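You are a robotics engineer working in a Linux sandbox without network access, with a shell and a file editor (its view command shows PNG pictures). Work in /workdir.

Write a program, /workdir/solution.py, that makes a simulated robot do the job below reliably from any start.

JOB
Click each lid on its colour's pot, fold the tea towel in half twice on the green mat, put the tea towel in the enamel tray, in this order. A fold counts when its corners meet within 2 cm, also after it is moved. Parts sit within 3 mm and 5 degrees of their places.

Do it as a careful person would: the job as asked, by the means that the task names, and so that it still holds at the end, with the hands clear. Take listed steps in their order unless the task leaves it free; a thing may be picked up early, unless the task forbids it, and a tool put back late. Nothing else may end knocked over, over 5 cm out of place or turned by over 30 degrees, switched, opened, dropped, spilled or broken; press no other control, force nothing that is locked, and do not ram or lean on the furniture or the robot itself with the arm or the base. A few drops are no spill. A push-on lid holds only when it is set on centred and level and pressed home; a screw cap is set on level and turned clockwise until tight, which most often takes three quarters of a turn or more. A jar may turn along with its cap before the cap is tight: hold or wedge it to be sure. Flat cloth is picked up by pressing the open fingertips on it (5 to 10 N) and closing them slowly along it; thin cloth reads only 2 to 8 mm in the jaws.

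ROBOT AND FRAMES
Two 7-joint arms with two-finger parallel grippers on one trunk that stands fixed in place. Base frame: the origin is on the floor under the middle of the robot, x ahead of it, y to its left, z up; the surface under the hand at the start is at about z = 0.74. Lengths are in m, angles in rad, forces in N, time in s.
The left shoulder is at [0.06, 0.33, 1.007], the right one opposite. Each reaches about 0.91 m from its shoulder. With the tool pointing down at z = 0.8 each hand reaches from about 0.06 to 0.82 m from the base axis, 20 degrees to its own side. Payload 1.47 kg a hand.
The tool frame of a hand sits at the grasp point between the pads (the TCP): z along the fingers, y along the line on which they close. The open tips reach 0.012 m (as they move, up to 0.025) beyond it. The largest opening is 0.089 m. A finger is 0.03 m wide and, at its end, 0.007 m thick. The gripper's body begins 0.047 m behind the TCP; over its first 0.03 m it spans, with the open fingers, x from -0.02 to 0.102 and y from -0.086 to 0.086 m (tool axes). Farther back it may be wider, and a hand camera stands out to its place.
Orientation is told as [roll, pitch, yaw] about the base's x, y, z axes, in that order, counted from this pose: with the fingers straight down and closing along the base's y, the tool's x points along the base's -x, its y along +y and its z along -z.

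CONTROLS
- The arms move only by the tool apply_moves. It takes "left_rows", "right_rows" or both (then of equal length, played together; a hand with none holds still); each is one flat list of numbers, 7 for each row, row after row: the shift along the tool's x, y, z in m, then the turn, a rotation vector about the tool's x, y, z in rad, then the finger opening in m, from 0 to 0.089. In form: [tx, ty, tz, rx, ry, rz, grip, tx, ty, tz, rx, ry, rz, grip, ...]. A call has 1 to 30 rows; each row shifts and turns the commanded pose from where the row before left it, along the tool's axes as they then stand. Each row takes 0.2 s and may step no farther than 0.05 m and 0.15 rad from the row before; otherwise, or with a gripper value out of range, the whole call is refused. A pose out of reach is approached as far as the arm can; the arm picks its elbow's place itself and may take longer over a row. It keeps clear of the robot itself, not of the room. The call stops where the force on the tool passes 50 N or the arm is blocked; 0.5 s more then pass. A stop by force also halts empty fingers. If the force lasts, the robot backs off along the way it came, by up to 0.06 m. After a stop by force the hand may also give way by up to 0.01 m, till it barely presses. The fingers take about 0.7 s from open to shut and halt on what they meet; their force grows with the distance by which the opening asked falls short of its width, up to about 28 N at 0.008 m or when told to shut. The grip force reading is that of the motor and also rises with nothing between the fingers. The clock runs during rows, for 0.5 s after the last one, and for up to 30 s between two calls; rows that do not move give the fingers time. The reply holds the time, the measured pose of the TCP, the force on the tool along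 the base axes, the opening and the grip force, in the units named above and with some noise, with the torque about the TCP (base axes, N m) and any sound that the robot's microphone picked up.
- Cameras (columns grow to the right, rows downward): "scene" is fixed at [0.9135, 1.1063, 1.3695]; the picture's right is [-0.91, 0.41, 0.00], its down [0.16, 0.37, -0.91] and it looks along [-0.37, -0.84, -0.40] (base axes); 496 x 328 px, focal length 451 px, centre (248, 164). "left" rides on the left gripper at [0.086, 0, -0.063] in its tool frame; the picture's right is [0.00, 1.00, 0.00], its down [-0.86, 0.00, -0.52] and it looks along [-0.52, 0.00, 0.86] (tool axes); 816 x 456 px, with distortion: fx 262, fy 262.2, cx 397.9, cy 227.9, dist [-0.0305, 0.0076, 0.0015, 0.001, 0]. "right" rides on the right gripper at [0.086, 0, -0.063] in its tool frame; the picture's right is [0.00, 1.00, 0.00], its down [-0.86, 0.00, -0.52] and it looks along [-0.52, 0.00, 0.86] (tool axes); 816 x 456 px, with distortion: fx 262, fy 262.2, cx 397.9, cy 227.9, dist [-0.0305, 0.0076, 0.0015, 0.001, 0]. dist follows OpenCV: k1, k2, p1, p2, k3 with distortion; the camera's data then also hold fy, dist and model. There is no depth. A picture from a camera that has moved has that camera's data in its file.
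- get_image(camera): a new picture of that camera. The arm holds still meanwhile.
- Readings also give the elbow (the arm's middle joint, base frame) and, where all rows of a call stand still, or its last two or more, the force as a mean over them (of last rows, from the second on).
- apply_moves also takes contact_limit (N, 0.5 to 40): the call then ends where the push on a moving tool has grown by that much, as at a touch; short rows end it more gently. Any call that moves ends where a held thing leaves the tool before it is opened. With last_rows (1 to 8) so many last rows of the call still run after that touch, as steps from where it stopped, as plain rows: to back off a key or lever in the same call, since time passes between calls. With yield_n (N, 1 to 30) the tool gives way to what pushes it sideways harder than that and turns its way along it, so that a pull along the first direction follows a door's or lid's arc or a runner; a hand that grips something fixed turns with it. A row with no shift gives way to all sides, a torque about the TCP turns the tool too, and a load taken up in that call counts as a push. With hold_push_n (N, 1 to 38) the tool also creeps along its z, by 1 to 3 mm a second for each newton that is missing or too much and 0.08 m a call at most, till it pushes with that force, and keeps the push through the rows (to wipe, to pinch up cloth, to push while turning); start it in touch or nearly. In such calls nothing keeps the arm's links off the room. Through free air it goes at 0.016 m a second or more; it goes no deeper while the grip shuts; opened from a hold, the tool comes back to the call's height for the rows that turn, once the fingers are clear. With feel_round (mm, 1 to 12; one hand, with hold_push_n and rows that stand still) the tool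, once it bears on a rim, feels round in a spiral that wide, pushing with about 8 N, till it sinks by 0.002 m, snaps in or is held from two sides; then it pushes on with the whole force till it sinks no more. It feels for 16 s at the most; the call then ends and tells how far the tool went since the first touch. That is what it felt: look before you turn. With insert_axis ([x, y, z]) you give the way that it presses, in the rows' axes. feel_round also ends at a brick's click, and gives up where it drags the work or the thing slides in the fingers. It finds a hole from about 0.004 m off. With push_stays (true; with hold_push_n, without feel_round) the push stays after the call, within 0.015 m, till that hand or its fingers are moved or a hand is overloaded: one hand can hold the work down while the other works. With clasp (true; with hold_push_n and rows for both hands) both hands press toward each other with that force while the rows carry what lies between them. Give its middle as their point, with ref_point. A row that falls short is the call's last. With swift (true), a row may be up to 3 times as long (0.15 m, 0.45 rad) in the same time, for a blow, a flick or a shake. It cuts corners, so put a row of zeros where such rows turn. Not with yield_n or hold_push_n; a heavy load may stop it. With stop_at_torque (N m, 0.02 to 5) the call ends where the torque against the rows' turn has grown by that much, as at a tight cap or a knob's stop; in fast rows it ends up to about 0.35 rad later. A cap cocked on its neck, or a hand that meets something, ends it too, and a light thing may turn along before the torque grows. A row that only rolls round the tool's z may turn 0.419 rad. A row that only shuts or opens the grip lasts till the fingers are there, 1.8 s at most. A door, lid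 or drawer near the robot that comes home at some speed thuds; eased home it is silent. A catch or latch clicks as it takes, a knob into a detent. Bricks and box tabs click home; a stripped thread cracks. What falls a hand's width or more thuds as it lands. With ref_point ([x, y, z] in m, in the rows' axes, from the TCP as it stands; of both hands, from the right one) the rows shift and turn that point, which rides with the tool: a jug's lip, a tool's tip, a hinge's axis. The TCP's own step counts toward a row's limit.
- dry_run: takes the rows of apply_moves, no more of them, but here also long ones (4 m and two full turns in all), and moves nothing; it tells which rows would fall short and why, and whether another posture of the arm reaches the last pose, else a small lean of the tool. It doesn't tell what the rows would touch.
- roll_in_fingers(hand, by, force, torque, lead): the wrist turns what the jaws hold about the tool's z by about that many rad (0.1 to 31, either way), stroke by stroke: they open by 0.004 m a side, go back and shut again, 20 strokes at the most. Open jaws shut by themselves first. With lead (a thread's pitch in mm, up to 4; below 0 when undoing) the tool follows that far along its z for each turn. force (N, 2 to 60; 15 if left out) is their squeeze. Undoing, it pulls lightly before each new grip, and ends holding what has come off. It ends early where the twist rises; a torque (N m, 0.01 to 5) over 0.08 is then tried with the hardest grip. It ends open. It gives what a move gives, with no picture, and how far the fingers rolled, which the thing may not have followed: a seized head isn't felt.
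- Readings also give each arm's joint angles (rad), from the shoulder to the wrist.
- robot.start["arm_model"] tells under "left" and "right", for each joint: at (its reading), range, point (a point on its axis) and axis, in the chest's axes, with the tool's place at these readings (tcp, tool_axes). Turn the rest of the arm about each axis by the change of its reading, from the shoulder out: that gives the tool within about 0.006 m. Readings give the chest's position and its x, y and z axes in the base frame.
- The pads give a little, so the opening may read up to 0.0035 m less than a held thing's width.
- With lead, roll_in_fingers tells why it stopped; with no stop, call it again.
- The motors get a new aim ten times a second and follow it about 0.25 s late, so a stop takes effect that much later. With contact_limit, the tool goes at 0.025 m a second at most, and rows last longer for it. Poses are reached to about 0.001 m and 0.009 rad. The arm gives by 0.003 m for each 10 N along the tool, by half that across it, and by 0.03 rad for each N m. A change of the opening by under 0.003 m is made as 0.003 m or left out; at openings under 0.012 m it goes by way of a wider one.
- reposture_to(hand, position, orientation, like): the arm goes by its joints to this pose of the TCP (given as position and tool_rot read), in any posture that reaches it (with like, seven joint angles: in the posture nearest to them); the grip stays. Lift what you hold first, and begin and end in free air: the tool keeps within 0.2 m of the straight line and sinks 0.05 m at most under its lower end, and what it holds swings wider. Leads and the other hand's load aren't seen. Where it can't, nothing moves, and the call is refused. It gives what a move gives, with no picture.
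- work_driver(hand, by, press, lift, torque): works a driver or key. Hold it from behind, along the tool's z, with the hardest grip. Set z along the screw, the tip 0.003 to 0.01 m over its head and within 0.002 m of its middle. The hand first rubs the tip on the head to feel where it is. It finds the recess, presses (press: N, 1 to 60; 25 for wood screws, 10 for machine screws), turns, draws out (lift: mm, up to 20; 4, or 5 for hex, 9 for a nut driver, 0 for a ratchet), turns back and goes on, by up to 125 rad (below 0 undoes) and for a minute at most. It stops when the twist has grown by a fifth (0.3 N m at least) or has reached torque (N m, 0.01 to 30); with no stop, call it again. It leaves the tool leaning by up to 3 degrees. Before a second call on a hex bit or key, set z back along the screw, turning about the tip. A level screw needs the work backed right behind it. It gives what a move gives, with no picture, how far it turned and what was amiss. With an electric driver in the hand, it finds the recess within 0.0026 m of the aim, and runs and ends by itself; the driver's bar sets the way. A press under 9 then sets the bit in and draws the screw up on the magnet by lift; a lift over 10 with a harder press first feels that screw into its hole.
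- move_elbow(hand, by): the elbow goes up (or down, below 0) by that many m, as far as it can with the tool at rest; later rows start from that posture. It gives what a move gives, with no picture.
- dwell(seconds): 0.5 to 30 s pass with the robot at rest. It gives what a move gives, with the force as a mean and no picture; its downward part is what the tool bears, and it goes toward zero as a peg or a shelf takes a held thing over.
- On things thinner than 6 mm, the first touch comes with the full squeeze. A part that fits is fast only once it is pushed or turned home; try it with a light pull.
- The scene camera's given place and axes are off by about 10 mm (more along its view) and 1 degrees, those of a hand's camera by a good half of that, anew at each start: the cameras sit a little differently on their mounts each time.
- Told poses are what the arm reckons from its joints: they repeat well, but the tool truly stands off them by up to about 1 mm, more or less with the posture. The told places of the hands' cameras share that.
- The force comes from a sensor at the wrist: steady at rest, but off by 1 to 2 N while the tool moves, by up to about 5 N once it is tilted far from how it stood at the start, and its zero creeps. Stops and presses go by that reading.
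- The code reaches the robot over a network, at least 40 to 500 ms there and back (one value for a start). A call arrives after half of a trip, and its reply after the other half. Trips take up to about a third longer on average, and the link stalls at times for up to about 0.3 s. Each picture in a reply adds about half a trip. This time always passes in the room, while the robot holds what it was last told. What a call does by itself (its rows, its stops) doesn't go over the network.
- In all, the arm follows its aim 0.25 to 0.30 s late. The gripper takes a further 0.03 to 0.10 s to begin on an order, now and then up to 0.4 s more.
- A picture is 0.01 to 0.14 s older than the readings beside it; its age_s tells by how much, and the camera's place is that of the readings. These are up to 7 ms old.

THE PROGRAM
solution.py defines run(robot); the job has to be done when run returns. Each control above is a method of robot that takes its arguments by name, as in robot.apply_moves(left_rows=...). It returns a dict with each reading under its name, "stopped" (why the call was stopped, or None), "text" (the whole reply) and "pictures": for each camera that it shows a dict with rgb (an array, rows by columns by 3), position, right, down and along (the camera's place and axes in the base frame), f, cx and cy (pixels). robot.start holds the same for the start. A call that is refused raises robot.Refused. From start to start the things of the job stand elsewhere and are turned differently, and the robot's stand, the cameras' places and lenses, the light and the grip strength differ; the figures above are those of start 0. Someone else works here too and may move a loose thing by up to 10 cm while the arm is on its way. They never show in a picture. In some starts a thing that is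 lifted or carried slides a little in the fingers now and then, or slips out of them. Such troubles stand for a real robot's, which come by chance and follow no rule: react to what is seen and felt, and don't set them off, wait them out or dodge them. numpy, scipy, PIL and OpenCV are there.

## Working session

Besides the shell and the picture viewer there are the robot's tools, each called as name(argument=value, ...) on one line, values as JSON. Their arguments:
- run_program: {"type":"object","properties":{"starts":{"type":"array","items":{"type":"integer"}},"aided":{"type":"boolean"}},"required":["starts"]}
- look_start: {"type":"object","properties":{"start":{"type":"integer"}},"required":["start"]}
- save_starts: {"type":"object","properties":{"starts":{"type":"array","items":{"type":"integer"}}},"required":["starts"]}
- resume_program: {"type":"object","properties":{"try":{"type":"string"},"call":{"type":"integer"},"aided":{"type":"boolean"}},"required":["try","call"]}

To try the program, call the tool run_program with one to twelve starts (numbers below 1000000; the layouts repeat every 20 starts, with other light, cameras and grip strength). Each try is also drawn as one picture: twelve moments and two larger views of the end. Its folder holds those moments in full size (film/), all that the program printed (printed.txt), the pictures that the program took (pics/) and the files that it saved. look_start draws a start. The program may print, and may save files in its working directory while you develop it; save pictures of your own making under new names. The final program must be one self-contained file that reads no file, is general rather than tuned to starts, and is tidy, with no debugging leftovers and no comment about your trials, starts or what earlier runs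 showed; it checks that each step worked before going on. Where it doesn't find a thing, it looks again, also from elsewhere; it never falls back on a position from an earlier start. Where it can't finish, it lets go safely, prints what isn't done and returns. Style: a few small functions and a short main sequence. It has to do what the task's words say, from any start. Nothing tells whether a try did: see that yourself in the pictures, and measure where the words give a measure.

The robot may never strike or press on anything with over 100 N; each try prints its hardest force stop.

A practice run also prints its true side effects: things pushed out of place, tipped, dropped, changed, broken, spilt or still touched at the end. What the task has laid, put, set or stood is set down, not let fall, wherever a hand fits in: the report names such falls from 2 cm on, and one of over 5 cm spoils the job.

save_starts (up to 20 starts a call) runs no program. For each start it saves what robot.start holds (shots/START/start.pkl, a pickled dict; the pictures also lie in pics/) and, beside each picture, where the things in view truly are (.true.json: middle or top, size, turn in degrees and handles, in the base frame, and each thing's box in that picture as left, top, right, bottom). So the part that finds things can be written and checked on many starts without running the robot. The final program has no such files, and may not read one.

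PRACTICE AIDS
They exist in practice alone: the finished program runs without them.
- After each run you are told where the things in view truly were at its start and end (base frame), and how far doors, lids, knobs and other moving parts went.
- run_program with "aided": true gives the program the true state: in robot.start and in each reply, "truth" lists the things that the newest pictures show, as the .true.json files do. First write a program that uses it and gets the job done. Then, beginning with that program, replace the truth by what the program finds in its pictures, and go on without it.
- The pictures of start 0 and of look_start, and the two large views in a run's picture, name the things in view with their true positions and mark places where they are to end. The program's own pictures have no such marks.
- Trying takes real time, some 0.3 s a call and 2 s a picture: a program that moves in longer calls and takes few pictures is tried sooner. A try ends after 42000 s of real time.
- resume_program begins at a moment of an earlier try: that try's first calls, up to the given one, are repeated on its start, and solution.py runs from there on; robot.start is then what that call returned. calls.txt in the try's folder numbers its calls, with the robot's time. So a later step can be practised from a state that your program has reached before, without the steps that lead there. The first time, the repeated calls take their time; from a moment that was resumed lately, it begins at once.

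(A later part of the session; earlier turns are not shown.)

```bash
cd /workdir; cat src/5_lids.py src/6_towel.py
```

```text
# ---------------------------------------------------------------- first look, and the lids

LID_YAW = 1.5 * PI      # the camera then looks along the table, away from the light
UNDER_TCP = 0.0172      # how far below the TCP the middle of a held lid is
SEATED = 0.789          # the middle of a lid that sits on its pot


def survey(rig):
    """Finds the mat and calibrates both hand cameras on it."""
    views = [(hand, View(rig.robot.start['pictures'][hand], np.zeros(6), 0)) for hand in HANDS]

    def look(left, right):
        rig.go({'left': [left], 'right': [right]}, swift=True)
        views.extend((hand, rig.view(hand)) for hand in HANDS)

    look(at('left', (0.4, 0.33), 1.1, PI, np.array([0.2, 0])), at('right', (0.45, -0.22), 1.15, -PI, np.array([0.35, 0])))
    calibrate(rig, views)
    look(at('left', rig.mat + [-0.18, 0.39], 0.95, PI / 2), camera_over(rig.mat + [-0.1, -0.05], 0.47, -PI / 2))
    look(camera_over(rig.mat + [-0.03, 0.28], 0.45, PI), camera_over(rig.mat + [-0.05, -0.12], 0.45, -PI))
    look(at('left', rig.mat + [-0.18, 0.57], 0.95, 1.5 * PI), camera_over(rig.mat + [-0.1, -0.1], 0.4, -1.5 * PI))
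    calibrate(rig, views)


def look_down(rig, xy, height, yaw=LID_YAW, tip=0.45):
    """The left camera's view from that high above a point."""
    clear = rig.nudged('left', z=max(0, 0.85 - rig.pose('left')[2]))
    rig.go({'left': [clear, camera_over(xy, height, yaw, tip)]}, swift=True)
    return rig.view('left')


def look_for_set(rig, wanted):
    """The pots and the loose lids; looks from elsewhere too while a wanted lid isn't found."""
    for shift in ((-0.15, 0.49), (-0.1, 0.42), (-0.05, 0.58), (0.05, 0.4)):
        middle = rig.mat + shift
        pots, lids = find_set([look_down(rig, middle + [0, y], 0.36) for y in (0.1, -0.05)], middle)
        if pots and all(colour in lids for colour in wanted):
            break
    if not pots:
        raise Unfinished('the pots are not in sight')
    return pots, lids


def look_closely(rig, colour, shape, xy, yaw=LID_YAW):
    """The exact place of a lid or pot, seen from straight above; None if it is no longer there."""
    view = look_down(rig, xy, shape.z + 0.17 - TABLE, yaw, 0.25)
    pose, share = fit_round(view, colour, shape, np.r_[xy, shape.z, 0, 0], np.array([0.02, 0.02, 0.005, 0, 0]))
    return pose[:2] if share > 0.6 else None


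def true_up(rig, pots):
    """Corrects the left camera's place by seeing one pot from opposite sides."""
    for colour in ('pink', 'red', 'green'):
        turned, usual = [look_closely(rig, colour, POT, pots[colour], yaw) for yaw in (LID_YAW - PI, LID_YAW)]
        if turned is not None and usual is not None:
            rig.mount['left'][:3] += rig.view('left').told_axes.T @ np.r_[turned - usual, 0] / 2
            return


def roomy_yaw(xy, lids, pots):
    """The yaw at which the open fingers round this lid keep clear of the other lids and the rack."""
    finger = grid((-0.015, 0.028), (0.016, 0.037), 0.005).reshape(-1, 2)

    def rating(yaw):
        points = xy + np.r_[finger, -finger] @ [towards(yaw), across(towards(yaw))]
        room = [norm(points - place, axis=1).min() - radius
                for places, radius in ((lids, LID.radius), (pots, 0.036)) for place in places]
        return min(*room, 0.007) - 0.001 * abs(yaw - LID_YAW)

    return max(LID_YAW + np.arange(-12, 4) * 0.2, key=rating)


def touch_down(rig, xy, z, force):
    """Lowers the left hand toward z until it meets something; gives the height that it reached."""
    rig.go({'left': [at('left', xy, z, rig.pose('left')[3])]}, step=0.003, contact_limit=force)
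    return rig.pose('left')[2]


def holds_lid(rig):
    return rig.grip['left'] < 2 * LID.radius and abs(rig.gap('left') - 0.043) < 0.005


def pick_lid(rig, colour, xy, yaw):
    """Picks up a lid; gives how far it sits from the TCP toward the yaw, or None unless it is held level."""
    rig.go({'left': [at('left', xy, z, yaw) for z in (0.83, 0.797)]}, grip=0.056)
    if touch_down(rig, xy, TABLE + 0.018, 3) > 0.778:
        return None
    rig.go({'left': [at('left', xy, rig.pose('left')[2] + 0.0025, yaw)]})
    rig.fingers(['left'], [0.048, 0.03])
    offset = (xy - rig.pose('left')[:2]) @ towards(yaw)
    rig.go({'left': [at('left', xy, 0.81, yaw)]}, step=0.02)
    guess = np.r_[rig.pose('left')[:3] - [0, 0, UNDER_TCP], 0, 0]
    pose, share = fit_round(rig.view('left'), colour, LID, guess, np.array([0.004, 0.004, 0.003, 0.3, 0.3]))
    level = share > 0.25 and norm(pose[3:]) < 0.1 and norm((pose - guess)[:3]) < 0.007
    return offset if holds_lid(rig) and level and rig.gap('left') < 0.0434 else None


def carry_lid(rig, xy, yaw, pots):
    """Carries the lid there, no higher than the pots on its way require."""
    start = rig.pose('left')
    path = np.linspace(start, at('left', xy, 0.8, yaw), int(norm(start[:2] - xy) / 0.025) + 2)
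    path[:, 2] = [0.828 if min(norm(pose[:2] - pot) for pot in pots) < 0.075 else 0.81 for pose in path]
    return rig.go({'left': list(path)}) and holds_lid(rig)


def release_lid(rig):
    rig.fingers(['left'], [0.056])
    rig.go({'left': [rig.nudged('left', z=0.03)]}, step=0.02)


def set_lid_down(rig, xy, pots):
    """Sets the lid down flat, to be picked up anew."""
    if carry_lid(rig, xy, LID_YAW, pots):
        touch_down(rig, xy, TABLE + 0.02, 6)
    release_lid(rig)


def seat_lid(rig, xy):
    """Lowers the lid on to its pot, feeling round if it meets the rim; tells whether it sits."""
    rig.go({'left': [at('left', xy, 0.819, rig.pose('left')[3])]})
    if touch_down(rig, xy, SEATED + UNDER_TCP - 0.005, 4) > SEATED + UNDER_TCP + 0.003:
        rig.play({'left': [[0] * 6 + [rig.grip['left']]] * 3}, hold_push_n=10, feel_round=4)
    return abs(rig.pose('left')[2] - SEATED - UNDER_TCP) < 0.0035


def press_lid(rig, xy, snaps):
    """Presses on the lid with the fingertips until it clicks; tells whether it did."""
    for force in (20, 38):
        if rig.snaps == snaps:
            rig.fingers(['left'], [0.02])
            rig.go({'left': [at('left', xy, SEATED + 0.038, rig.pose('left')[3])]})
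            rig.play({'left': [[0] * 6 + [0.02]] * 8}, hold_push_n=force)
    return rig.snaps > snaps


def fit_lid(rig, colour, pots, lids, flat_places):
    """One go at clicking a lid on its pot; one that isn't held level is set down flat instead."""
    pot = look_closely(rig, colour, POT, pots[colour])
    lid = None if pot is None else look_closely(rig, colour, LID, lids[colour])
    if lid is None:
        return False
    others = [place for other, place in lids.items() if other != colour]
    offset = pick_lid(rig, colour, lid, roomy_yaw(lid, others, pots.values()))
    if offset is not None:
        flat_places.append(lid)
        yaw = LID_YAW + heading(long_axis(np.array(list(pots.values())))) - PI / 2
        aim, snaps = pot - offset * towards(yaw), rig.snaps
        if carry_lid(rig, aim, yaw, pots.values()) and (seat_lid(rig, aim) or rig.snaps > snaps):
            release_lid(rig)
            return press_lid(rig, pot, snaps)
    if holds_lid(rig):
        free = [place for place in flat_places if all(norm(place - other) > 0.055 for other in others)]
        set_lid_down(rig, min(free, key=lambda place: norm(place - rig.pose('left')[:2])), pots.values())
    else:
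        release_lid(rig)
    return False


def click_lids(rig):
    """Clicks each lid on its pot, the ones near the middle of the rack first."""
    due, flat_places = set(COLOURS), [rig.mat + [-0.17, 0.26], rig.mat + [-0.05, 0.26]]
    pots, lids = look_for_set(rig, due)
    true_up(rig, pots)
    for _ in range(20):
        middle = np.mean(list(pots.values()), 0)
        colour = min(due & set(lids), key=lambda name: norm(lids[name] - middle), default=None)
        if colour and fit_lid(rig, colour, pots, lids, flat_places):
            due.remove(colour)
            del lids[colour]
        else:
            pots, lids = look_for_set(rig, due)
        if not due:
            return
    raise Unfinished('not clicked on: the ' + ', '.join(sorted(due)) + ' lid')
# ---------------------------------------------------------------- handling the towel

def near_line(rig):
    """The x on which the towel's near edge is laid."""
    return max(rig.mat[0] - MAT_HALF[0] + 0.02, 0.37)


def look_at_mat(rig):
    """Lifts both hands clear; gives the towel's outline and the view."""
    aims = {'left': at('left', rig.mat + [-0.1, 0.5], 1.02, PI),
            'right': camera_over([max(rig.mat[0] - 0.05, 0.46), rig.mat[1]], 0.5, -PI)}
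    rig.go({hand: [rig.nudged(hand, z=max(0, 0.9 - rig.pose(hand)[2])), aims[hand]] for hand in HANDS},
           grip=OPEN, swift=True)
    view = rig.view('right')
    return towel_outline(view, rig.mat, MAT_HALF + 0.1, TABLE + 0.003, rig.mat), view


def squeeze(rig, hands, opening, force):
    """Presses the open fingertips on the cloth and closes them slowly."""
    gaps = [opening, *np.arange(opening, 0.0135, -0.005), 0, 0, 0, 0]
    rig.grip.update(dict.fromkeys(hands, 0))
    rows = [[0.0002 * (-1) ** k, 0, 0, 0, 0, 0, gap] for k, gap in enumerate(gaps)]
    rig.play(dict.fromkeys(hands, rows), hold_push_n=force)


def widen(rig, outward, opening, force=6):
    """Presses the fingertips on the cloth and parts them: one stays, one strokes it {hand: outward}."""
    rows = {}
    for hand, way in outward.items():
        pose = rig.pose(hand)
        gaps = np.r_[[rig.grip[hand]] * 3, np.linspace(max(rig.grip[hand] + 0.005, 0.014), opening, 10), opening]
        path = np.c_[np.outer(gaps / 2, way), -0.0115 * (gaps / 0.085) ** 3] @ tool_axes(pose[3], pose[4:])
        path[1::2, 0] += 0.0002
        rows[hand] = np.c_[np.diff(path, axis=0), np.zeros((len(gaps) - 1, 3)), gaps[1:]]
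    rig.grip.update(dict.fromkeys(outward, opening))
    rig.play(rows, hold_push_n=force)
    rig.go({hand: [rig.pose(hand) + [0, 0, 0.04, 0, 0, 0]] for hand in outward})


def come_down(rig, poses, opening):
    rig.go({hand: [at(hand, pose, pose[2] + 0.06, pose[3])] for hand, pose in poses.items()}, grip=opening, swift=True)
    rig.go({hand: [pose] for hand, pose in poses.items()}, step=0.03)


def pinch(rig, spots, opening=0.045, force=7):
    """Pinches up the cloth at {hand: (xy, yaw)}; tells whether every hand got some."""
    come_down(rig, {hand: touching(hand, xy, TABLE + 0.03, yaw) for hand, (xy, yaw) in spots.items()}, opening)
    squeeze(rig, spots, opening, force)
    return rig.holds(*spots)


def smooth(rig, corners):
    """Pulls the creases out of corners {hand: (tip, inward, _)}, then strokes their tips flat."""
    outward = {hand: -inward for hand, (_, inward, _) in corners.items()}
    for inset, opening, tilt in ((0.028, 0.045, 0), (0.04, 0.014, 0.035)):
        poses = {}
        for hand, (tip, inward, _) in corners.items():
            yaw = yaw_closing_along(hand, heading(inward), tip)
            poses[hand] = touching(hand, tip + inset * inward, TABLE + 0.029, yaw, -0.035 * inward)
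            poses[hand][4:] -= tilt * inward
        come_down(rig, poses, opening)
        widen(rig, outward, 0.085)


def pinch_tips(rig, found, turn):
    """Pinches {hand: tip}, a little deeper after a miss; the wrists keep room for a later turn."""
    for inset in (0.024, 0.033):
        pinch(rig, {hand: (pinch_point(tip, inset), yaw_closing_along(hand, heading(tip.inward), tip.place, turn))
                    for hand, tip in found.items() if not rig.holds(hand)})
        if rig.holds(*found):
            return True
    return False


def pinch_middle(rig, xy, yaw):
    """Pinches up both layers of the doubled towel; any other hold is spread out again."""
    pinch(rig, {'right': (xy, yaw)}, 0.082, 10)
    rig.go({'right': [at('right', xy, TABLE + 0.07, yaw)]})
    if 0.0027 < rig.gap('right') < 0.0095:
        return True
    rig.go({'right': [touching('right', xy, TABLE + 0.031, yaw)]})
    widen(rig, {'right': np.zeros(2)}, 0.085)
    return False


def let_go(rig, hands, onward=(0, 0)):
    rig.fingers(hands, [0.015, 0.028])
    rig.go({hand: [rig.nudged(hand, *onward, 0.03)] for hand in hands}, step=0.015)


def put_down(rig):
    """Lowers whatever cloth is still held on to the mat and opens the hands."""
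    for hand in HANDS:
        pose = rig.pose(hand)
        if rig.holds(hand) and pose[2] > TABLE + 0.06:
            spot = [near_line(rig) + 0.1, rig.mat[1] + 0.12 * SIDE[hand]]
            rig.go({hand: [at(hand, spot, pose[2], pose[3]), at(hand, spot, TABLE + 0.045, pose[3])]})
    shut = [hand for hand in HANDS if rig.grip[hand] == 0]
    if shut:
        let_go(rig, shut)


def drag_out(rig, tip):
    """Lifts the towel by one tip, so that it falls open, and trails it along the mat."""
    turn = (PI / 2 - heading(tip.inward) + PI / 2) % PI - PI / 2
    if pinch_tips(rig, {'right': tip}, turn):
        x, y, yaw = near_line(rig) + 0.1, rig.mat[1], rig.pose('right')[3]
        lift = [rig.nudged('right', z=0.02), at('right', (tip.place + rig.mat) / 2, 1.05, yaw),
                at('right', (x + 0.04, y + 0.23), 1.31, yaw + turn)]
        path = ((x + 0.04, y + 0.23), 1.27), ((x, y - 0.24), 0.8), ((x, y - 0.27), 0.775)
        if rig.go({'right': lift}):
            rig.go({'right': [at('right', spot, z, yaw + turn) for spot, z in path]})
    put_down(rig)


def lay_out(rig, depth, slack, way):
    """Lifts what both hands hold, draws it taut and lays it on the mat, moving along x that way (1 or -1)."""
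    left, right = rig.pose('left'), rig.pose('right')
    span, turn = norm(left[:2] - right[:2]) - 0.012, PI / 2 - heading(left - right)
    yaw = {'left': left[3] + turn, 'right': right[3] + turn}

    def poses(*path):
        return {hand: [at(hand, (x, rig.mat[1] + 0.02 + SIDE[hand] * span / 2), z, yaw[hand]) for x, z in path]
                for hand in HANDS}

    near, closer = near_line(rig), 0.006 * unit(left - right)[:2]
    ways = poses((near + 0.05, TABLE + depth + 0.09))
    for hand in HANDS:
        ways[hand][:0] = [rig.nudged(hand, *(-SIDE[hand] * closer), height) for height in (0.015, 0.08)]
    if not rig.go(ways) or not rig.holds(*HANDS):
        return False
    rig.go({'right': [rig.nudged('right', y=-0.09)]}, step=0.005, contact_limit=2)
    span = rig.pose('left')[1] - rig.pose('right')[1] - slack
    if span > 0.43 and depth > SHORT / 2:
        depth -= 0.04
    farthest = 0.06 + np.sqrt(0.85 ** 2 - (rig.mat[1] - 0.11) ** 2)
    start, end = (near - 0.11, near + depth) if way > 0 else (min(near + depth + 0.135, farthest), near + 0.025)
    top = TABLE + depth + 0.035
    path = (start, top + 0.04), (start + 0.01 * way, top), (end - 0.04 * way, TABLE + 0.055), (end, TABLE + 0.034)
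    if not rig.holds(*HANDS) or not rig.go(poses(*path)) or not rig.holds(*HANDS):
        return False
    if way > 0:
        let_go(rig, HANDS, (0.025, 0))
    else:
        widen(rig, {hand: across(towards(yaw[hand])) * np.sign(np.sin(yaw[hand])) for hand in HANDS}, 0.055)
    rig.free_edge = -way
    return True


def trail(rig, hand, path):
    """Moves what the hand holds through [(xy, height, yaw), ...]; tells whether it is still held."""
    return rig.go({hand: [at(hand, xy, TABLE + height, yaw) for xy, height, yaw in path]}) and rig.holds(hand)


def free_edge(rig, sheet):
    return sheet.near if rig.free_edge < 0 else sheet.far


def lies_flat(rig, outline):
    sheet = as_sheet(outline)
    return (abs(sheet.length - LONG) < 0.015 and sheet.along[1] > 0.9 and sheet.widths.min() > SHORT - 0.035
            and fit_line(free_edge(rig, sheet))[2] < 0.005)


def smoothed(rig, outline):
    """Smooths the corners of the spread towel; gives its outline once they all lie square, else None."""
    due = sheet_corners(outline)
    for _ in range(3):
        for edge in (-1, 1):
            corners = {hand: due[hand, edge] for hand in HANDS if (hand, edge) in due}
            if corners:
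                smooth(rig, corners)
        outline, _ = look_at_mat(rig)
        if not len(outline) or not lies_flat(rig, outline):
            return None
        due = {key: corner for key, corner in sheet_corners(outline).items() if corner[2] > 0.009}
        if not due:
            return outline
    return None


def spread(rig, tangled):
    """Spreads the towel on the mat and gives its outline; a tangled one is first shaken out."""
    pair, turn_over = None, False
    for _ in range(12):
        outline, view = look_at_mat(rig)
        if not len(outline):
            continue
        if lies_flat(rig, outline) and not turn_over:
            outline, turn_over = smoothed(rig, outline), True
            if outline is not None:
                return outline
            continue
        found = tips(outline, view)
        pair = None if tangled or pair and area(outline) < 0.05 else best_pair(outline, found)
        if pair:
            neat = area(outline) > 0.095 and lies_beyond(outline, pair) and not turn_over
            if pinch_tips(rig, pair, PI / 2 - heading(pair['left'].place - pair['right'].place)):
                lay_out(rig, SHORT - 0.03, 0.01, -1 if neat else 1)
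            put_down(rig)
        else:
            drag_out(rig, max(found, key=lambda tip: tip.clean + 2 * norm(tip.place - outline.mean(0))
                              - 20 * max(norm(from_shoulder('right', pinch_point(tip))) - 0.71, 0)))
        tangled = turn_over = False
    raise Unfinished('the towel could not be spread out')


def fold_first(rig, outline):
    """Lifts the towel by the ends of its long middle line and lays it down doubled."""
    sheet = as_sheet(outline)
    middle = free_edge(rig, sheet) + rig.free_edge * across(sheet.along) * SHORT / 2
    turn = PI / 2 - heading(sheet.along)
    spots = {}
    for hand, end in zip(HANDS, (middle[-3:], middle[:3])):
        outward = SIDE[hand] * sheet.along
        xy = exit_point(outline, end.mean(0), outward) - 0.022 * outward
        spots[hand] = xy, yaw_closing_along(hand, heading(across(outward)), xy, turn)
    done = pinch(rig, spots) and lay_out(rig, SHORT / 2 - 0.01, 0.005, 1)
    put_down(rig)
    return done


def middle_line(outline):
    """Both ends (right, left) of the line that runs along the middle of a folded towel."""
    sheet = as_sheet(outline)
    middle, along, _ = fit_line((sheet.near + sheet.far) / 2)
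    return exit_point(outline, middle, -along), exit_point(outline, middle, along)


def fold_second(rig, outline, tray):
    """Lifts the doubled towel by its middle and lays it down doubled again, heading for the tray."""
    right, left = middle_line(outline)
    middle, turn = (right + left) / 2, PI / 2 - heading(left - right)
    yaw = yaw_closing_along('right', heading(left - right), middle, turn)
    if not pinch_middle(rig, middle, yaw):
        return None
    end = np.array([min(tray[0] - 0.01, 0.72), np.clip(0.04, rig.mat[1] + 0.2, rig.mat[1] + 0.28)])
    landing = (0.39, 0.25), (0.37, 0.232), (0.24, 0.185), (0.03, 0.055), (0, 0.034)
    path = [(middle, 0.1, yaw), (middle, 0.26, yaw)] + [(end - [0, back], height, yaw + turn) for back, height in landing]
    if not trail(rig, 'right', path):
        put_down(rig)
        return None
    let_go(rig, ['right'])
    return end


def carry(rig, fold, tray):
    """Takes the folded towel by its fold and draws it into the tray."""
    come_down(rig, {'left': touching('left', fold, TABLE + 0.033, PI)}, 0.05)
    rig.fingers(['left'], [0.04, 0.03, 0.02, 0.013, 0, 0])
    if not rig.holds('left') and not pinch(rig, {'left': (fold - [0, 0.003], PI)}, 0.055, 10):
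        return False
    steps = (-0.16, 0.1), (0.04, 0.1), (0.085, 0.065), (0.11, 0.047)
    if not trail(rig, 'left', [(fold + [0, 0.01], 0.06, PI)] + [(tray + [0, y], height, PI) for y, height in steps]):
        return False
    let_go(rig, ['left'])
    return True
```

```bash
cd /workdir; cat dev/x_base.py; cat dev/wrap.py; cat dev/mk.sh dev/xmk.sh dev/last.sh; cat dev/m_lids.py dev/m_towel.py
```

```text
import re as _re, os as _os
def boot(robot, rundir):
    L = open('/workdir/runs/%s/log.txt' % rundir).read(); x = np.array(_re.findall(r'\nmat \[([^\]]*)\]', L)[-1].split(), float)
    rig = Rig(robot); rig.mount = {'left': x[:6], 'right': x[6:12]}; rig.mat = x[12:14]
    m = _re.findall(r"\ncast .*?\[(.*?)\].*?\[(.*?)\]", L)
    rig.cast = dict(zip(HANDS, [np.array(c.split(','), float) for c in m[-1]])) if m else {'left': np.array([0.04, -0.02]), 'right': np.array([0.0, 0.0])}
    for h in HANDS: rig.grip[h] = 0 if rig.gap(h) < 0.013 else rig.gap(h)
    return rig
def corners(rig, tag, hand='right'):
    T = [x for x in rig.last.get('truth') or [] if x['name'] == 'tea towel']
    if T:
        C = np.array(T[0]['own_corners']); p = rig.pose(hand)
        log('C', tag, np.round(1e3 * (C - [p[0], p[1], 0.74])).astype(int).tolist(), 'max', int(1e3 * max(norm(a - b) for a in C for b in C)))
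def variant(n):
    for k in range(n):
        try: _os.mkdir('/workdir/dev/lock/%d' % k); return k
        except FileExistsError: pass
    return n - 1
def wait(rig, hand, n=5):
    rig.play({hand: [[0] * 6 + [rig.grip[hand]]] * n})
def true_corners(rig):
    return np.array([x for x in rig.last['truth'] if x['name'] == 'tea towel'][0]['own_corners'])
def narrow(rig, hand, start, end, force, bias=np.zeros(2), n=8):
    pose = rig.pose(hand)
    gaps = np.r_[[start] * 3, np.linspace(start, end, n + 1)[1:], end]
    path = np.c_[np.outer(gaps / 2, bias), -0.0115 * (gaps / 0.085) ** 3] @ tool_axes(pose[3], pose[4:])
    path[1::2, 0] += 0.0002
    rig.grip[hand] = end
    rig.play({hand: np.c_[np.diff(path, axis=0), np.zeros((len(gaps) - 1, 3)), gaps[1:]]}, hold_push_n=force)
def square_up(rig, hand, tip, inward, depth, ends, floor=TABLE, force=4):
    yaw = yaw_closing_along(hand, heading(across(inward)), tip)
    come_down(rig, {hand: touching(hand, tip + (depth - 0.015) * inward, floor + 0.018, yaw)}, 0.085)
    gap = 0.085
    for end in ends:
        narrow(rig, hand, gap, end, force, n=max(2, int((gap - end) / 0.005))); gap = end; corners(rig, 'narrowed %.3f' % end, hand)
    rig.go({hand: [rig.pose(hand) + [0, 0, 0.002, 0, 0, 0], rig.pose(hand) + [0, 0, 0.05, 0, 0, 0]]}, grip=gap + 0.008)
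    corners(rig, 'squared', hand)
def slide(rig, hand, xy, yaw, shift, floor=TABLE, force=4, opening=0.06):
    come_down(rig, {hand: touching(hand, xy, floor + 0.03, yaw)}, opening)
    pose = rig.pose(hand); n = int(norm(shift) / 0.003) + 1
    step = np.r_[shift / n, 0] @ tool_axes(pose[3], pose[4:])
    rig.play({hand: [[0.0002 * (-1) ** k, 0, 0, 0, 0, 0, opening] for k in range(4)] + [[*step, 0, 0, 0, opening]] * n}, hold_push_n=force)
    corners(rig, 'slid', hand)
    rig.go({hand: [rig.pose(hand) + [0, 0, 0.05, 0, 0, 0]]}); corners(rig, 'lifted', hand)
def fence(rig, hand, edge, inward, ends, floor=TABLE, force=5):
    """edge: point on the protruding end; the outer finger lands on it, the inner one stays."""
    yaw = yaw_closing_along(hand, heading(inward), edge)
    come_down(rig, {hand: touching(hand, edge + (0.0425 + 0.004) * inward, floor + 0.021, yaw)}, 0.085)
    gap = 0.085
    for end in ends:
        narrow(rig, hand, gap, end, force, bias=-inward, n=max(2, int((gap - end) / 0.005))); gap = end; corners(rig, 'fence %.3f' % end, hand)
    rig.go({hand: [rig.pose(hand) + [0, 0, 0.05, 0, 0, 0]]}, step=0.02)
    corners(rig, 'fenced', hand)
def park(rig, hand):
    rig.go({hand: [at(hand, (0.35, 0.47 * SIDE[hand]), 1.05, SIDE[hand] * PI)]}, swift=True)
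def sweep(rig, hand, outward, gaps, force):
    """Pressed finger move; the finger on the outward side moves, the other stays."""
    pose, gaps = rig.pose(hand), np.asarray(gaps, float)
    real = np.maximum(gaps, 0.005)
    path = np.c_[np.outer(real / 2, outward), -0.0115 * (real / 0.085) ** 3] @ tool_axes(pose[3], pose[4:])
    path[1::2, 0] += 0.0002
    rig.grip[hand] = gaps[-1]
    rig.play({hand: np.c_[np.diff(path, axis=0), np.zeros((len(gaps) - 1, 3)), gaps[1:]]}, hold_push_n=force)
def grab_end(rig, hand, edge, outward, floor, depth=0.06, force=7):
    opening = depth + 0.008
    yaw = yaw_closing_along(hand, heading(outward), edge)
    come_down(rig, {hand: touching(hand, edge + (opening / 2 - depth) * outward, floor + 0.029, yaw)}, opening)
    sweep(rig, hand, outward, [opening] * 4 + list(np.linspace(opening, 0.014, 11)[1:]) + [0] * 4, force)
    return yaw
def drop_end(rig, hand, outward, opening=0.075, force=6):
    sweep(rig, hand, outward, [0] * 4 + list(np.linspace(0.014, opening, 10)) + [opening], force)
    corners(rig, 'stroked', hand)
    rig.go({hand: [rig.pose(hand) + [0, 0, 0.04, 0, 0, 0]]})
def pair(centre, way, span, z, leans):
    """way: heading of the strip; left takes the near side"""
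    side = across(towards(way)); out = {}
    for hand, lean in zip(HANDS, leans):
        s = SIDE[hand] * side
        out[hand] = at(hand, centre + s * (span / 2 - 0.015), z + 0.015 * np.sin(lean), way - PI / 2 - (PI if hand == 'right' else 0), -s * lean)
    return out
def both(rig, *poses, **kw):
    return rig.go({h: [p[h] for p in poses] for h in HANDS}, **kw)
def close_pressed(rig, hands, start, end, force, settle=3):
    n = max(2, int(round((start - end) / 0.005)))
    gaps = np.r_[[start] * settle, np.linspace(start, end, n + 1)[1:], end]
    rig.grip.update(dict.fromkeys(hands, end))
    rig.play(dict.fromkeys(hands, [[0.0002 * (-1) ** k, 0, 0, 0, 0, 0, g] for k, g in enumerate(gaps)]), hold_push_n=force)
def lengths(rig, tag, d):
    C = true_corners(rig)[[0, 3, 2, 1]]; T = [x for x in rig.last['truth'] if x['name'] == 'tea towel'][0]
    log('L', tag, 'along', np.round(-1e3 * (C[:, :2] - C[0, :2]) @ d).tolist(), 'side', np.round(1e3 * (C[:, :2] - C[0, :2]) @ across(d)).tolist(), 'z', np.round(1e3 * (C[:, 2] - 0.74)).tolist(),
        'max', int(1e3 * max(norm(a - b) for a in C for b in C)), 'top', T['top_z'], 'c0', C[0, :2])
def jog(rig, hand, stop, d, travel, floor=TABLE, tilt=0.08, force=5, hold=0.015):
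    opening = travel + hold
    pose = touching(hand, stop + d * opening / 2, floor + 0.032, yaw_closing_along(hand, heading(d), stop))
    pose[4:] += tilt * d; pose[:2] -= 0.024 * tilt * d
    come_down(rig, {hand: pose}, opening)
    sweep(rig, hand, d, [opening] * 5 + list(np.linspace(opening, hold, int(travel / 0.004) + 2)[1:]) + [hold] * 2, force); lengths(rig, 'jogged', d); rig.view(hand)
    rig.go({hand: [rig.pose(hand) + [0, 0, 0.05, 0, 0, 0]]}); lengths(rig, 'lifted', d)
def push_end(rig, hand, start, d, travels, floor, force=4):
    yaw = yaw_closing_along(hand, heading(d), start)
    come_down(rig, {hand: touching(hand, start - 0.007 * d, floor + 0.028, yaw)}, 0.0)
    pose = rig.pose(hand); axes = tool_axes(pose[3], pose[4:])
    for k, travel in enumerate(travels):
        n = int(travel / 0.003) + 1; step = np.r_[d * travel / n, 0] @ axes
        rig.play({hand: [[0.0002 * (-1) ** j, 0, 0, 0, 0, 0, 0] for j in range(4 if k == 0 else 0)] + [[*step, 0, 0, 0, 0]] * n}, hold_push_n=force)
        lengths(rig, 'pushed', d); rig.view(hand)
    rig.go({hand: [rig.nudged(hand, *(-0.004 * d), 0.003), rig.nudged(hand, *(-0.004 * d), 0.05)]}); lengths(rig, 'off', d)
def tips_at(point, yaw, lean):
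    return np.r_[point - 0.024 * tool_axes(yaw, lean)[:, 2], yaw, lean]
def hung(rig, tag, d, hand='left'):
    C = true_corners(rig)[[0, 3, 2, 1]]; p = rig.pose(hand)
    log('H', tag, 'below', np.round(1e3 * (p[2] - C[:, 2])).tolist(), 'ahead', np.round(1e3 * (C[:, :2] - p[:2]) @ d).tolist(), 'side', np.round(1e3 * (C[:, :2] - p[:2]) @ across(d)).tolist(), 'max', int(1e3 * max(norm(a - b) for a in C for b in C)))
    return p[2] - C[:, 2]
def hold_at(hand, origin, d, floor, yaw, lean=np.zeros(2)):
    return lambda s, h: at(hand, origin + s * d, floor + h, yaw, lean)
def knock(rig, hand, P, d, h1, back, tag, verbose=False, look=True):
    rig.go({hand: [P(-0.085, h1 + 0.035)]}, step=0.04)
    rig.go({hand: [P(-0.075, h1 + 0.02), P(0.0, h1 - 0.012), P(0.03, h1)]}, step=0.02); hung(rig, tag + ' trail', d, hand)
    if verbose: rig.view(hand)
    rig.go({hand: [P(0.03 - back, h1)]}, step=0.012); hung(rig, tag + ' back', d, hand)
    rig.go({hand: [P(0.03 - back, h1 - 0.022)]}, step=0.012); lengths(rig, tag + ' touch', d)
    rig.go({hand: [P(0.03 - back + 0.03, 0.155), P(0.03 - back + 0.09, 0.1)]}, step=0.025); lengths(rig, tag + ' mid', d); hung(rig, tag + ' mid', d, hand)
    if look: rig.view(hand)
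    C = true_corners(rig); return max(norm(a - b) for a in C for b in C)
def spread_now(rig):
    C = true_corners(rig); return max(norm(a - b) for a in C for b in C)
def knock2(rig, P, d, h1, back, tag):
    both(rig, P(-0.07, h1 + 0.03), step=0.04)
    both(rig, P(-0.065, h1 + 0.016), P(0.0, h1 - 0.012), P(0.03, h1), step=0.02); hung(rig, tag + ' trail', d); lengths(rig, tag + ' trail', d)
    both(rig, P(0.03 - back, h1), step=0.012); hung(rig, tag + ' back', d)
    both(rig, P(0.03 - back, h1 - 0.022), step=0.012); lengths(rig, tag + ' touch', d)
    both(rig, P(0.03 - back + 0.025, 0.155), P(0.03 - back + 0.08, 0.1), step=0.025); lengths(rig, tag + ' mid', d); hung(rig, tag + ' mid', d)
    rig.view('left'); return spread_now(rig)
def along_now(rig, origin, d):
    return (true_corners(rig)[[0, 3, 2, 1], :2] - origin) @ d
def land(rig, P, origin, d, tag, start=-0.07, rounds=1):
    def go(*way, step): rig.go({'left': [P(*w) for w in way]}, step=step)
    go((start, 0.255), step=0.045); wait(rig, 'left', 1); Ls = hung(rig, tag + ' hang', d); lengths(rig, tag + ' hang', d)
    if Ls.max() > 0.25: return False
    k = Ls[:2].min() - 0.218
    go((start + 0.005, 0.236 + k), (start + 0.1, 0.19 + k), (0.16, 0.11 + k), step=0.025); lengths(rig, tag + ' flat', d); hung(rig, tag + ' flat', d); rig.view('left')
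    s = 0.16; A = along_now(rig, origin, d); b = A[0]; s -= A[3] - b - 0.005
    for _ in range(rounds):
        go((b + 0.07, 0.165 + k), (b + 0.005, 0.205 + k), step=0.025); lengths(rig, tag + ' up', d)
        go((b - 0.025, 0.207 + k), step=0.015); lengths(rig, tag + ' back', d); hung(rig, tag + ' back', d)
        go((b - 0.005, 0.183 + k), (b + 0.045, 0.145 + k), (s, 0.11 + k), step=0.02); lengths(rig, tag + ' mid', d); hung(rig, tag + ' mid', d); rig.view('left')
    go((s + 0.018, 0.07 + k), (s + 0.028, 0.042), step=0.02); lengths(rig, tag + ' down', d); hung(rig, tag + ' down', d); rig.view('left')
    return True
def state(rig, tag, d, hand='left'):
    C = true_corners(rig)[[0, 3, 2, 1]]; p = rig.pose(hand); r = lambda v: np.round(1e3 * v).astype(int).tolist()
    log('L', tag, 'back', r((p[:2] - C[:, :2]) @ d), 'side', r((C[:, :2] - p[:2]) @ across(d)), 'below', r(p[2] - C[:, 2]), 'max', int(1e3 * max(norm(a - b) for a in C for b in C)), 'gap', rig.gap(hand), rig.last[hand + '_gripper_force'])
    return p[2] - C[:, 2]
def land2(rig, P, origin, d, tag, how, hand='left', look=True):
    def go(*way, step): rig.go({hand: [P(*w) for w in way]}, step=step)
    go((-0.06, 0.262), step=0.045); wait(rig, hand, 1); Ls = state(rig, tag + ' hang', d, hand)
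    if Ls.max() > 0.258: return None
    L = Ls[0]; k = L - 0.229; reach = 0.118 + (Ls[3] - 0.195 - k)
    if how == 'flat':
        go((-0.055, L + 0.015), (0.03, L - 0.03), (0.15, 0.12 + k), step=0.025); state(rig, tag + ' flat', d, hand)
        if look: rig.view(hand)
        A = along_now(rig, origin, d); b = A[0]; s = 0.15 - (A[3] - A[:2].mean() - 0.004)
        go((b + 0.07, 0.176 + k), (b + 0.005, 0.218 + k), step=0.025); state(rig, tag + ' up', d, hand)
        go((b + 0.012, 0.19 + k), (b + 0.045, 0.156 + k), (s, 0.12 + k), step=0.02)
    else:
        go((-0.055, L + 0.015), (0.0, L - 0.022), step=0.02); state(rig, tag + ' trail', d, hand)
        A = along_now(rig, origin, d); b = A[:2].mean(); s = b + reach + 0.004
        go((b + 0.02, L - 0.02), (b + 0.025, 0.19 + k), step=0.012); state(rig, tag + ' touch', d, hand)
        go((b + 0.05, 0.156 + k), (s, 0.12 + k), step=0.02)
    state(rig, tag + ' MID', d, hand)
    if look: rig.view(hand)
    return s, k
def land3(rig, P, origin, d, tag, how):
    def go(*way, step): both(rig, *[P(*w) for w in way], step=step)
    go((-0.05, 0.245), step=0.045); Ls = state(rig, tag + ' hang', d)
    if Ls.max() > 0.25: return None
    L = Ls[0] - 0.003; k = L - 0.229; reach = 0.118 + (Ls[3] - 0.003 - 0.195 - k)
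    if how == 'flat':
        go((-0.045, L + 0.012), (0.03, L - 0.03), (0.15, 0.12 + k), step=0.025); state(rig, tag + ' flat', d); rig.view('left')
        A = along_now(rig, origin, d); b = A[:2].mean(); s = 0.15 - (A[3] - b - 0.004)
        go((b + 0.07, 0.176 + k), (b + 0.008, 0.216 + k), step=0.025); state(rig, tag + ' up', d)
        go((b + 0.014, 0.19 + k), (b + 0.045, 0.156 + k), (s, 0.12 + k), step=0.02)
    else:
        go((-0.045, L + 0.012), (0.0, L - 0.022), step=0.02); state(rig, tag + ' trail', d)
        A = along_now(rig, origin, d); b = A[:2].mean(); s = b + reach + 0.004
        go((b + 0.01, L - 0.014), (b + 0.016, 0.19 + k), step=0.012); state(rig, tag + ' touch', d)
        go((b + 0.05, 0.156 + k), (s, 0.12 + k), step=0.02)
    state(rig, tag + ' MID', d); rig.view('left')
    return s, k
def rel(rig, tag, d, hand='left'):
    C = true_corners(rig)[[0, 3, 2, 1]]; r = lambda v: np.round(1e3 * v).astype(int).tolist(); m = C.mean(0)
    log('L', tag, 'along', r((m - C)[:, :2] @ d), 'side', r((C - m)[:, :2] @ across(d)), 'z', r(C[:, 2] - 0.74), 'max', int(1e3 * max(norm(a - b) for a in C for b in C)), 'at', r(m[:2]), 'gap', rig.gap(hand), rig.last[hand + '_gripper_force'])
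def carry_p(rig, K, Y=np.array([0, 1.0]), Z=np.zeros(2)):
    def go(*way, step): rig.go({'left': [at('left', (x, y), TABLE + h, PI, Z) for x, y, h in way]}, step=step)
    go((K[0], K[1], 0.06), (K[0], K[1] + 0.04, 0.13), step=0.03); rel(rig, 'lift', Y); rig.view('left')
    go((K[0], K[1] + 0.1, 0.2), (0.48, K[1] + 0.2, 0.25), (0.5, 0.36, 0.25), step=0.045); rel(rig, 'hang', Y); rig.view('left')
    F = 0.013
    go((0.5, 0.36, F + 0.19), (0.5, 0.34, F + 0.16), (0.5, 0.27, F + 0.1), (0.5, 0.215, F + 0.068), step=0.025); rel(rig, 'trail', Y); rig.view('left')
    go((0.5, 0.22, F + 0.052), (0.5, 0.245, F + 0.034), (0.5, 0.228, F + 0.033), step=0.012); rel(rig, 'down', Y); rig.view('left')
    sweep(rig, 'left', -Y, [0] * 3 + list(np.linspace(0.016, 0.072, 11)) + [0.072], 5); rel(rig, 'widened', Y); rig.view('left')
    rig.go({'left': [rig.pose('left') + [0, 0, 0.04, 0, 0, 0]]}); rel(rig, 'OFF', Y)
    rig.go({'left': [camera_over((0.47, 0.22), 0.25, PI)]}, grip=OPEN, swift=True); rig.view('left')


# ======== development wrapper
import pickle as _pickle, time as _time
_LOG = open('log.txt', 'w'); LIDLOG = [False]
def log(*a): print(*a, file=_LOG, flush=True)
def _short(v):
    if isinstance(v, np.ndarray): return str(v.round(4).tolist()) if v.size < 13 else '<%s>' % (v.shape,)
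    if isinstance(v, (float, np.floating)): return '%.4f' % v
    if isinstance(v, dict): return '{' + ', '.join('%s: %s' % (k, _short(x)) for k, x in v.items()) + '}'
    if isinstance(v, (list, tuple)): return '(' + ', '.join(map(_short, v[:8])) + ')'
    if isinstance(v, (Rig, View)): return type(v).__name__
    return str(v)
def _towel(r):
    T = [x for x in r.get('truth') or [] if x['name'] == 'tea towel']
    if not T: return ''
    C = np.array(T[0]['own_corners'])
    return 'D%s Z%s' % ([int(1e3 * norm(C[i] - C[j])) for i, j in ((0, 3), (1, 2), (0, 1), (2, 3), (0, 2), (1, 3))], [int(round(1e3 * (z - 0.74))) for z in C[:, 2]])
class _Proxy:
    def __init__(s, robot): s._r = robot; s.start = robot.start; s.Refused = robot.Refused; s.n = 0; s.k = 0; s.rig = None
    def __getattr__(s, name):
        f = getattr(s._r, name)
        def call(**kw):
            t = _time.time(); r = f(**kw); s.k += 1
            if name == 'get_image':
                s.n += 1; _pickle.dump(r, open('shot%03d_%s.pkl' % (s.n, kw['camera']), 'wb'))
                T = [x for x in r.get('truth') or [] if x['name'] == 'tea towel']; extra = ''
                if T:
                    C = np.array(T[0]['own_corners'])
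                    extra = '%s open %.2f d %s' % (C.tolist(), T[0]['lies_open'], [int(1e3 * norm(C[i] - C[j])) for i, j in ((0, 3), (1, 2), (0, 1), (2, 3), (0, 2), (1, 3))])
                if LIDLOG[0]: extra = ' '.join('%s t%d' % (x['centre'], x['tilt']) for x in sorted(r.get('truth') or [], key=lambda x: x.get('centre', [0, 0])[1]) if x['name'] in ('pot lid', 'finger paint set'))
                log('  #%d shot%03d_%s' % (s.k, s.n, kw['camera']), extra)
            else:
                hs = [h for h in HANDS if h + '_rows' in kw or kw.get('hand') == h]
                log('  #%d t=%.1f real %.0f' % (s.k, r['time_s'], _time.time() - t), *['%s %s %s F%s gap %.4f %s' % (h[0], r[h + '_position'], np.round(r[h + '_tool_rot'], 2).tolist(), r[h + '_wrist_force'], r[h + '_finger_gap'], r[h + '_gripper_force']) for h in hs],
                    {k: v for k, v in kw.items() if 'rows' not in k and k != 'swift'} or '', r['stopped'] or '', *[l for l in r['text'].split('\n') if 'heard' in l or 'short' in l or 'felt' in l or 'feel' in l], '' if LIDLOG[0] else _towel(r))
            return r
        return call
def _trace(name):
    f = globals()[name]
    def g(*a, **kw):
        log('>', name, ', '.join(_short(x) for x in a if not isinstance(x, (Rig, View))))
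        r = f(*a, **kw)
        log('<', name, _short(r))
        if name == 'true_up': log('mount', a[0].mount['left'].round(4))
        if name == 'calibrate': log('cast', a[0].cast); log('mat', np.r_[a[0].mount['left'], a[0].mount['right'], a[0].mat].round(4))
        return r
    globals()[name] = g
for _n in TRACE: _trace(_n)
_run = run
def run(robot):
    try: _run(_Proxy(robot))
    except Unfinished as e: log('UNFINISHED', e)
    except Exception:
        import traceback; log(traceback.format_exc()); raise
#!/bin/bash
# usage: mk.sh main.py "traced names"
cd /workdir; { cat src/[0-6]_*.py; cat $1; echo "TRACE = '$2'.split()"; cat dev/wrap.py; } > solution.py; python3 -m pyflakes solution.py 2>/dev/null; python3 -c "import ast;ast.parse(open('/workdir/solution.py').read())"
#!/bin/bash
cd /workdir; cat dev/x_base.py $1 > /tmp/x_main.py; dev/mk.sh /tmp/x_main.py "$2"
#!/bin/bash
cd /workdir; date; d=${1:-$(ls -d runs/*|tail -1)}; echo $d; grep -E "^(L|H|C|Trace|.*Error|.*reach|.*left the)" $d/log.txt | sed 's/np.float64//g; s/\.0\([],]\)/\1/g' | cut -c1-160
def run(robot):
    rig = Rig(robot); LIDLOG[0] = True
    survey(rig)
    click_lids(rig)
    pots, lids = look_for_set(rig, [])
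    log('TRAY', find_tray(look_down(rig, rig.mat + [0.05, 0.49], 0.36)))
def survey(rig):
    V = [(h, View(rig.robot.start['pictures'][h], np.zeros(6))) for h in HANDS]
    rig.go({'left': [at('left', (0.4, 0.33), 1.1, PI, np.array([0.2, 0]))], 'right': [at('right', (0.45, -0.22), 1.15, -PI, np.array([0.35, 0]))]}, swift=True)
    V += [(h, rig.view(h)) for h in HANDS]
    calibrate(rig, V)
    rack = rig.mat + [-0.18, 0.49]
    for l, r in ((at('left', rack + [0, -0.1], 0.95, PI / 2), camera_over(rig.mat + [-0.1, -0.05], 0.47, -PI / 2)),
                 (at('left', rack + [0, 0.08], 0.95, 1.5 * PI), camera_over(rig.mat + [-0.1, -0.1], 0.4, -1.5 * PI)),
                 (camera_over(rig.mat + [-0.03, 0.28], 0.45, PI), camera_over(rig.mat + [-0.05, -0.12], 0.45, -PI))):
        rig.go({'left': [l], 'right': [r]}, swift=True)
        V += [(h, rig.view(h)) for h in HANDS]
    calibrate(rig, V)
def run(robot):
    rig = Rig(robot)
    survey(rig)
    tangled = False
    for _ in range(1):
        outline = spread(rig, tangled); tangled = True; s = as_sheet(outline); log('FLAT', round(s.length, 4), s.widths.round(3).tolist())
        if not fold_first(rig, outline): continue
        outline, view = look_at_mat(rig); s = as_sheet(outline)
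        log('STRIP', round(s.length, 4), s.widths.round(3).tolist())
        if s.widths.max() > 0.21 or abs(s.length - LONG) > 0.04: continue
        if not fold_second(rig, outline): continue
        outline, view = look_at_mat(rig); s = as_sheet(outline)
        log('PACKET', round(s.length, 4), s.widths.round(3).tolist())
        if s.widths.max() > 0.22 or abs(s.length - LONG / 2) > 0.04: continue
        tray = rig.mat + [0.05, 0.49]
        carry(rig, outline, tray)
        rig.go({'left': [rig.nudged('left', z=0.1), camera_over(tray - [0.03, 0], 0.3, PI)]}, grip=OPEN, swift=True); rig.view('left')
        return
```

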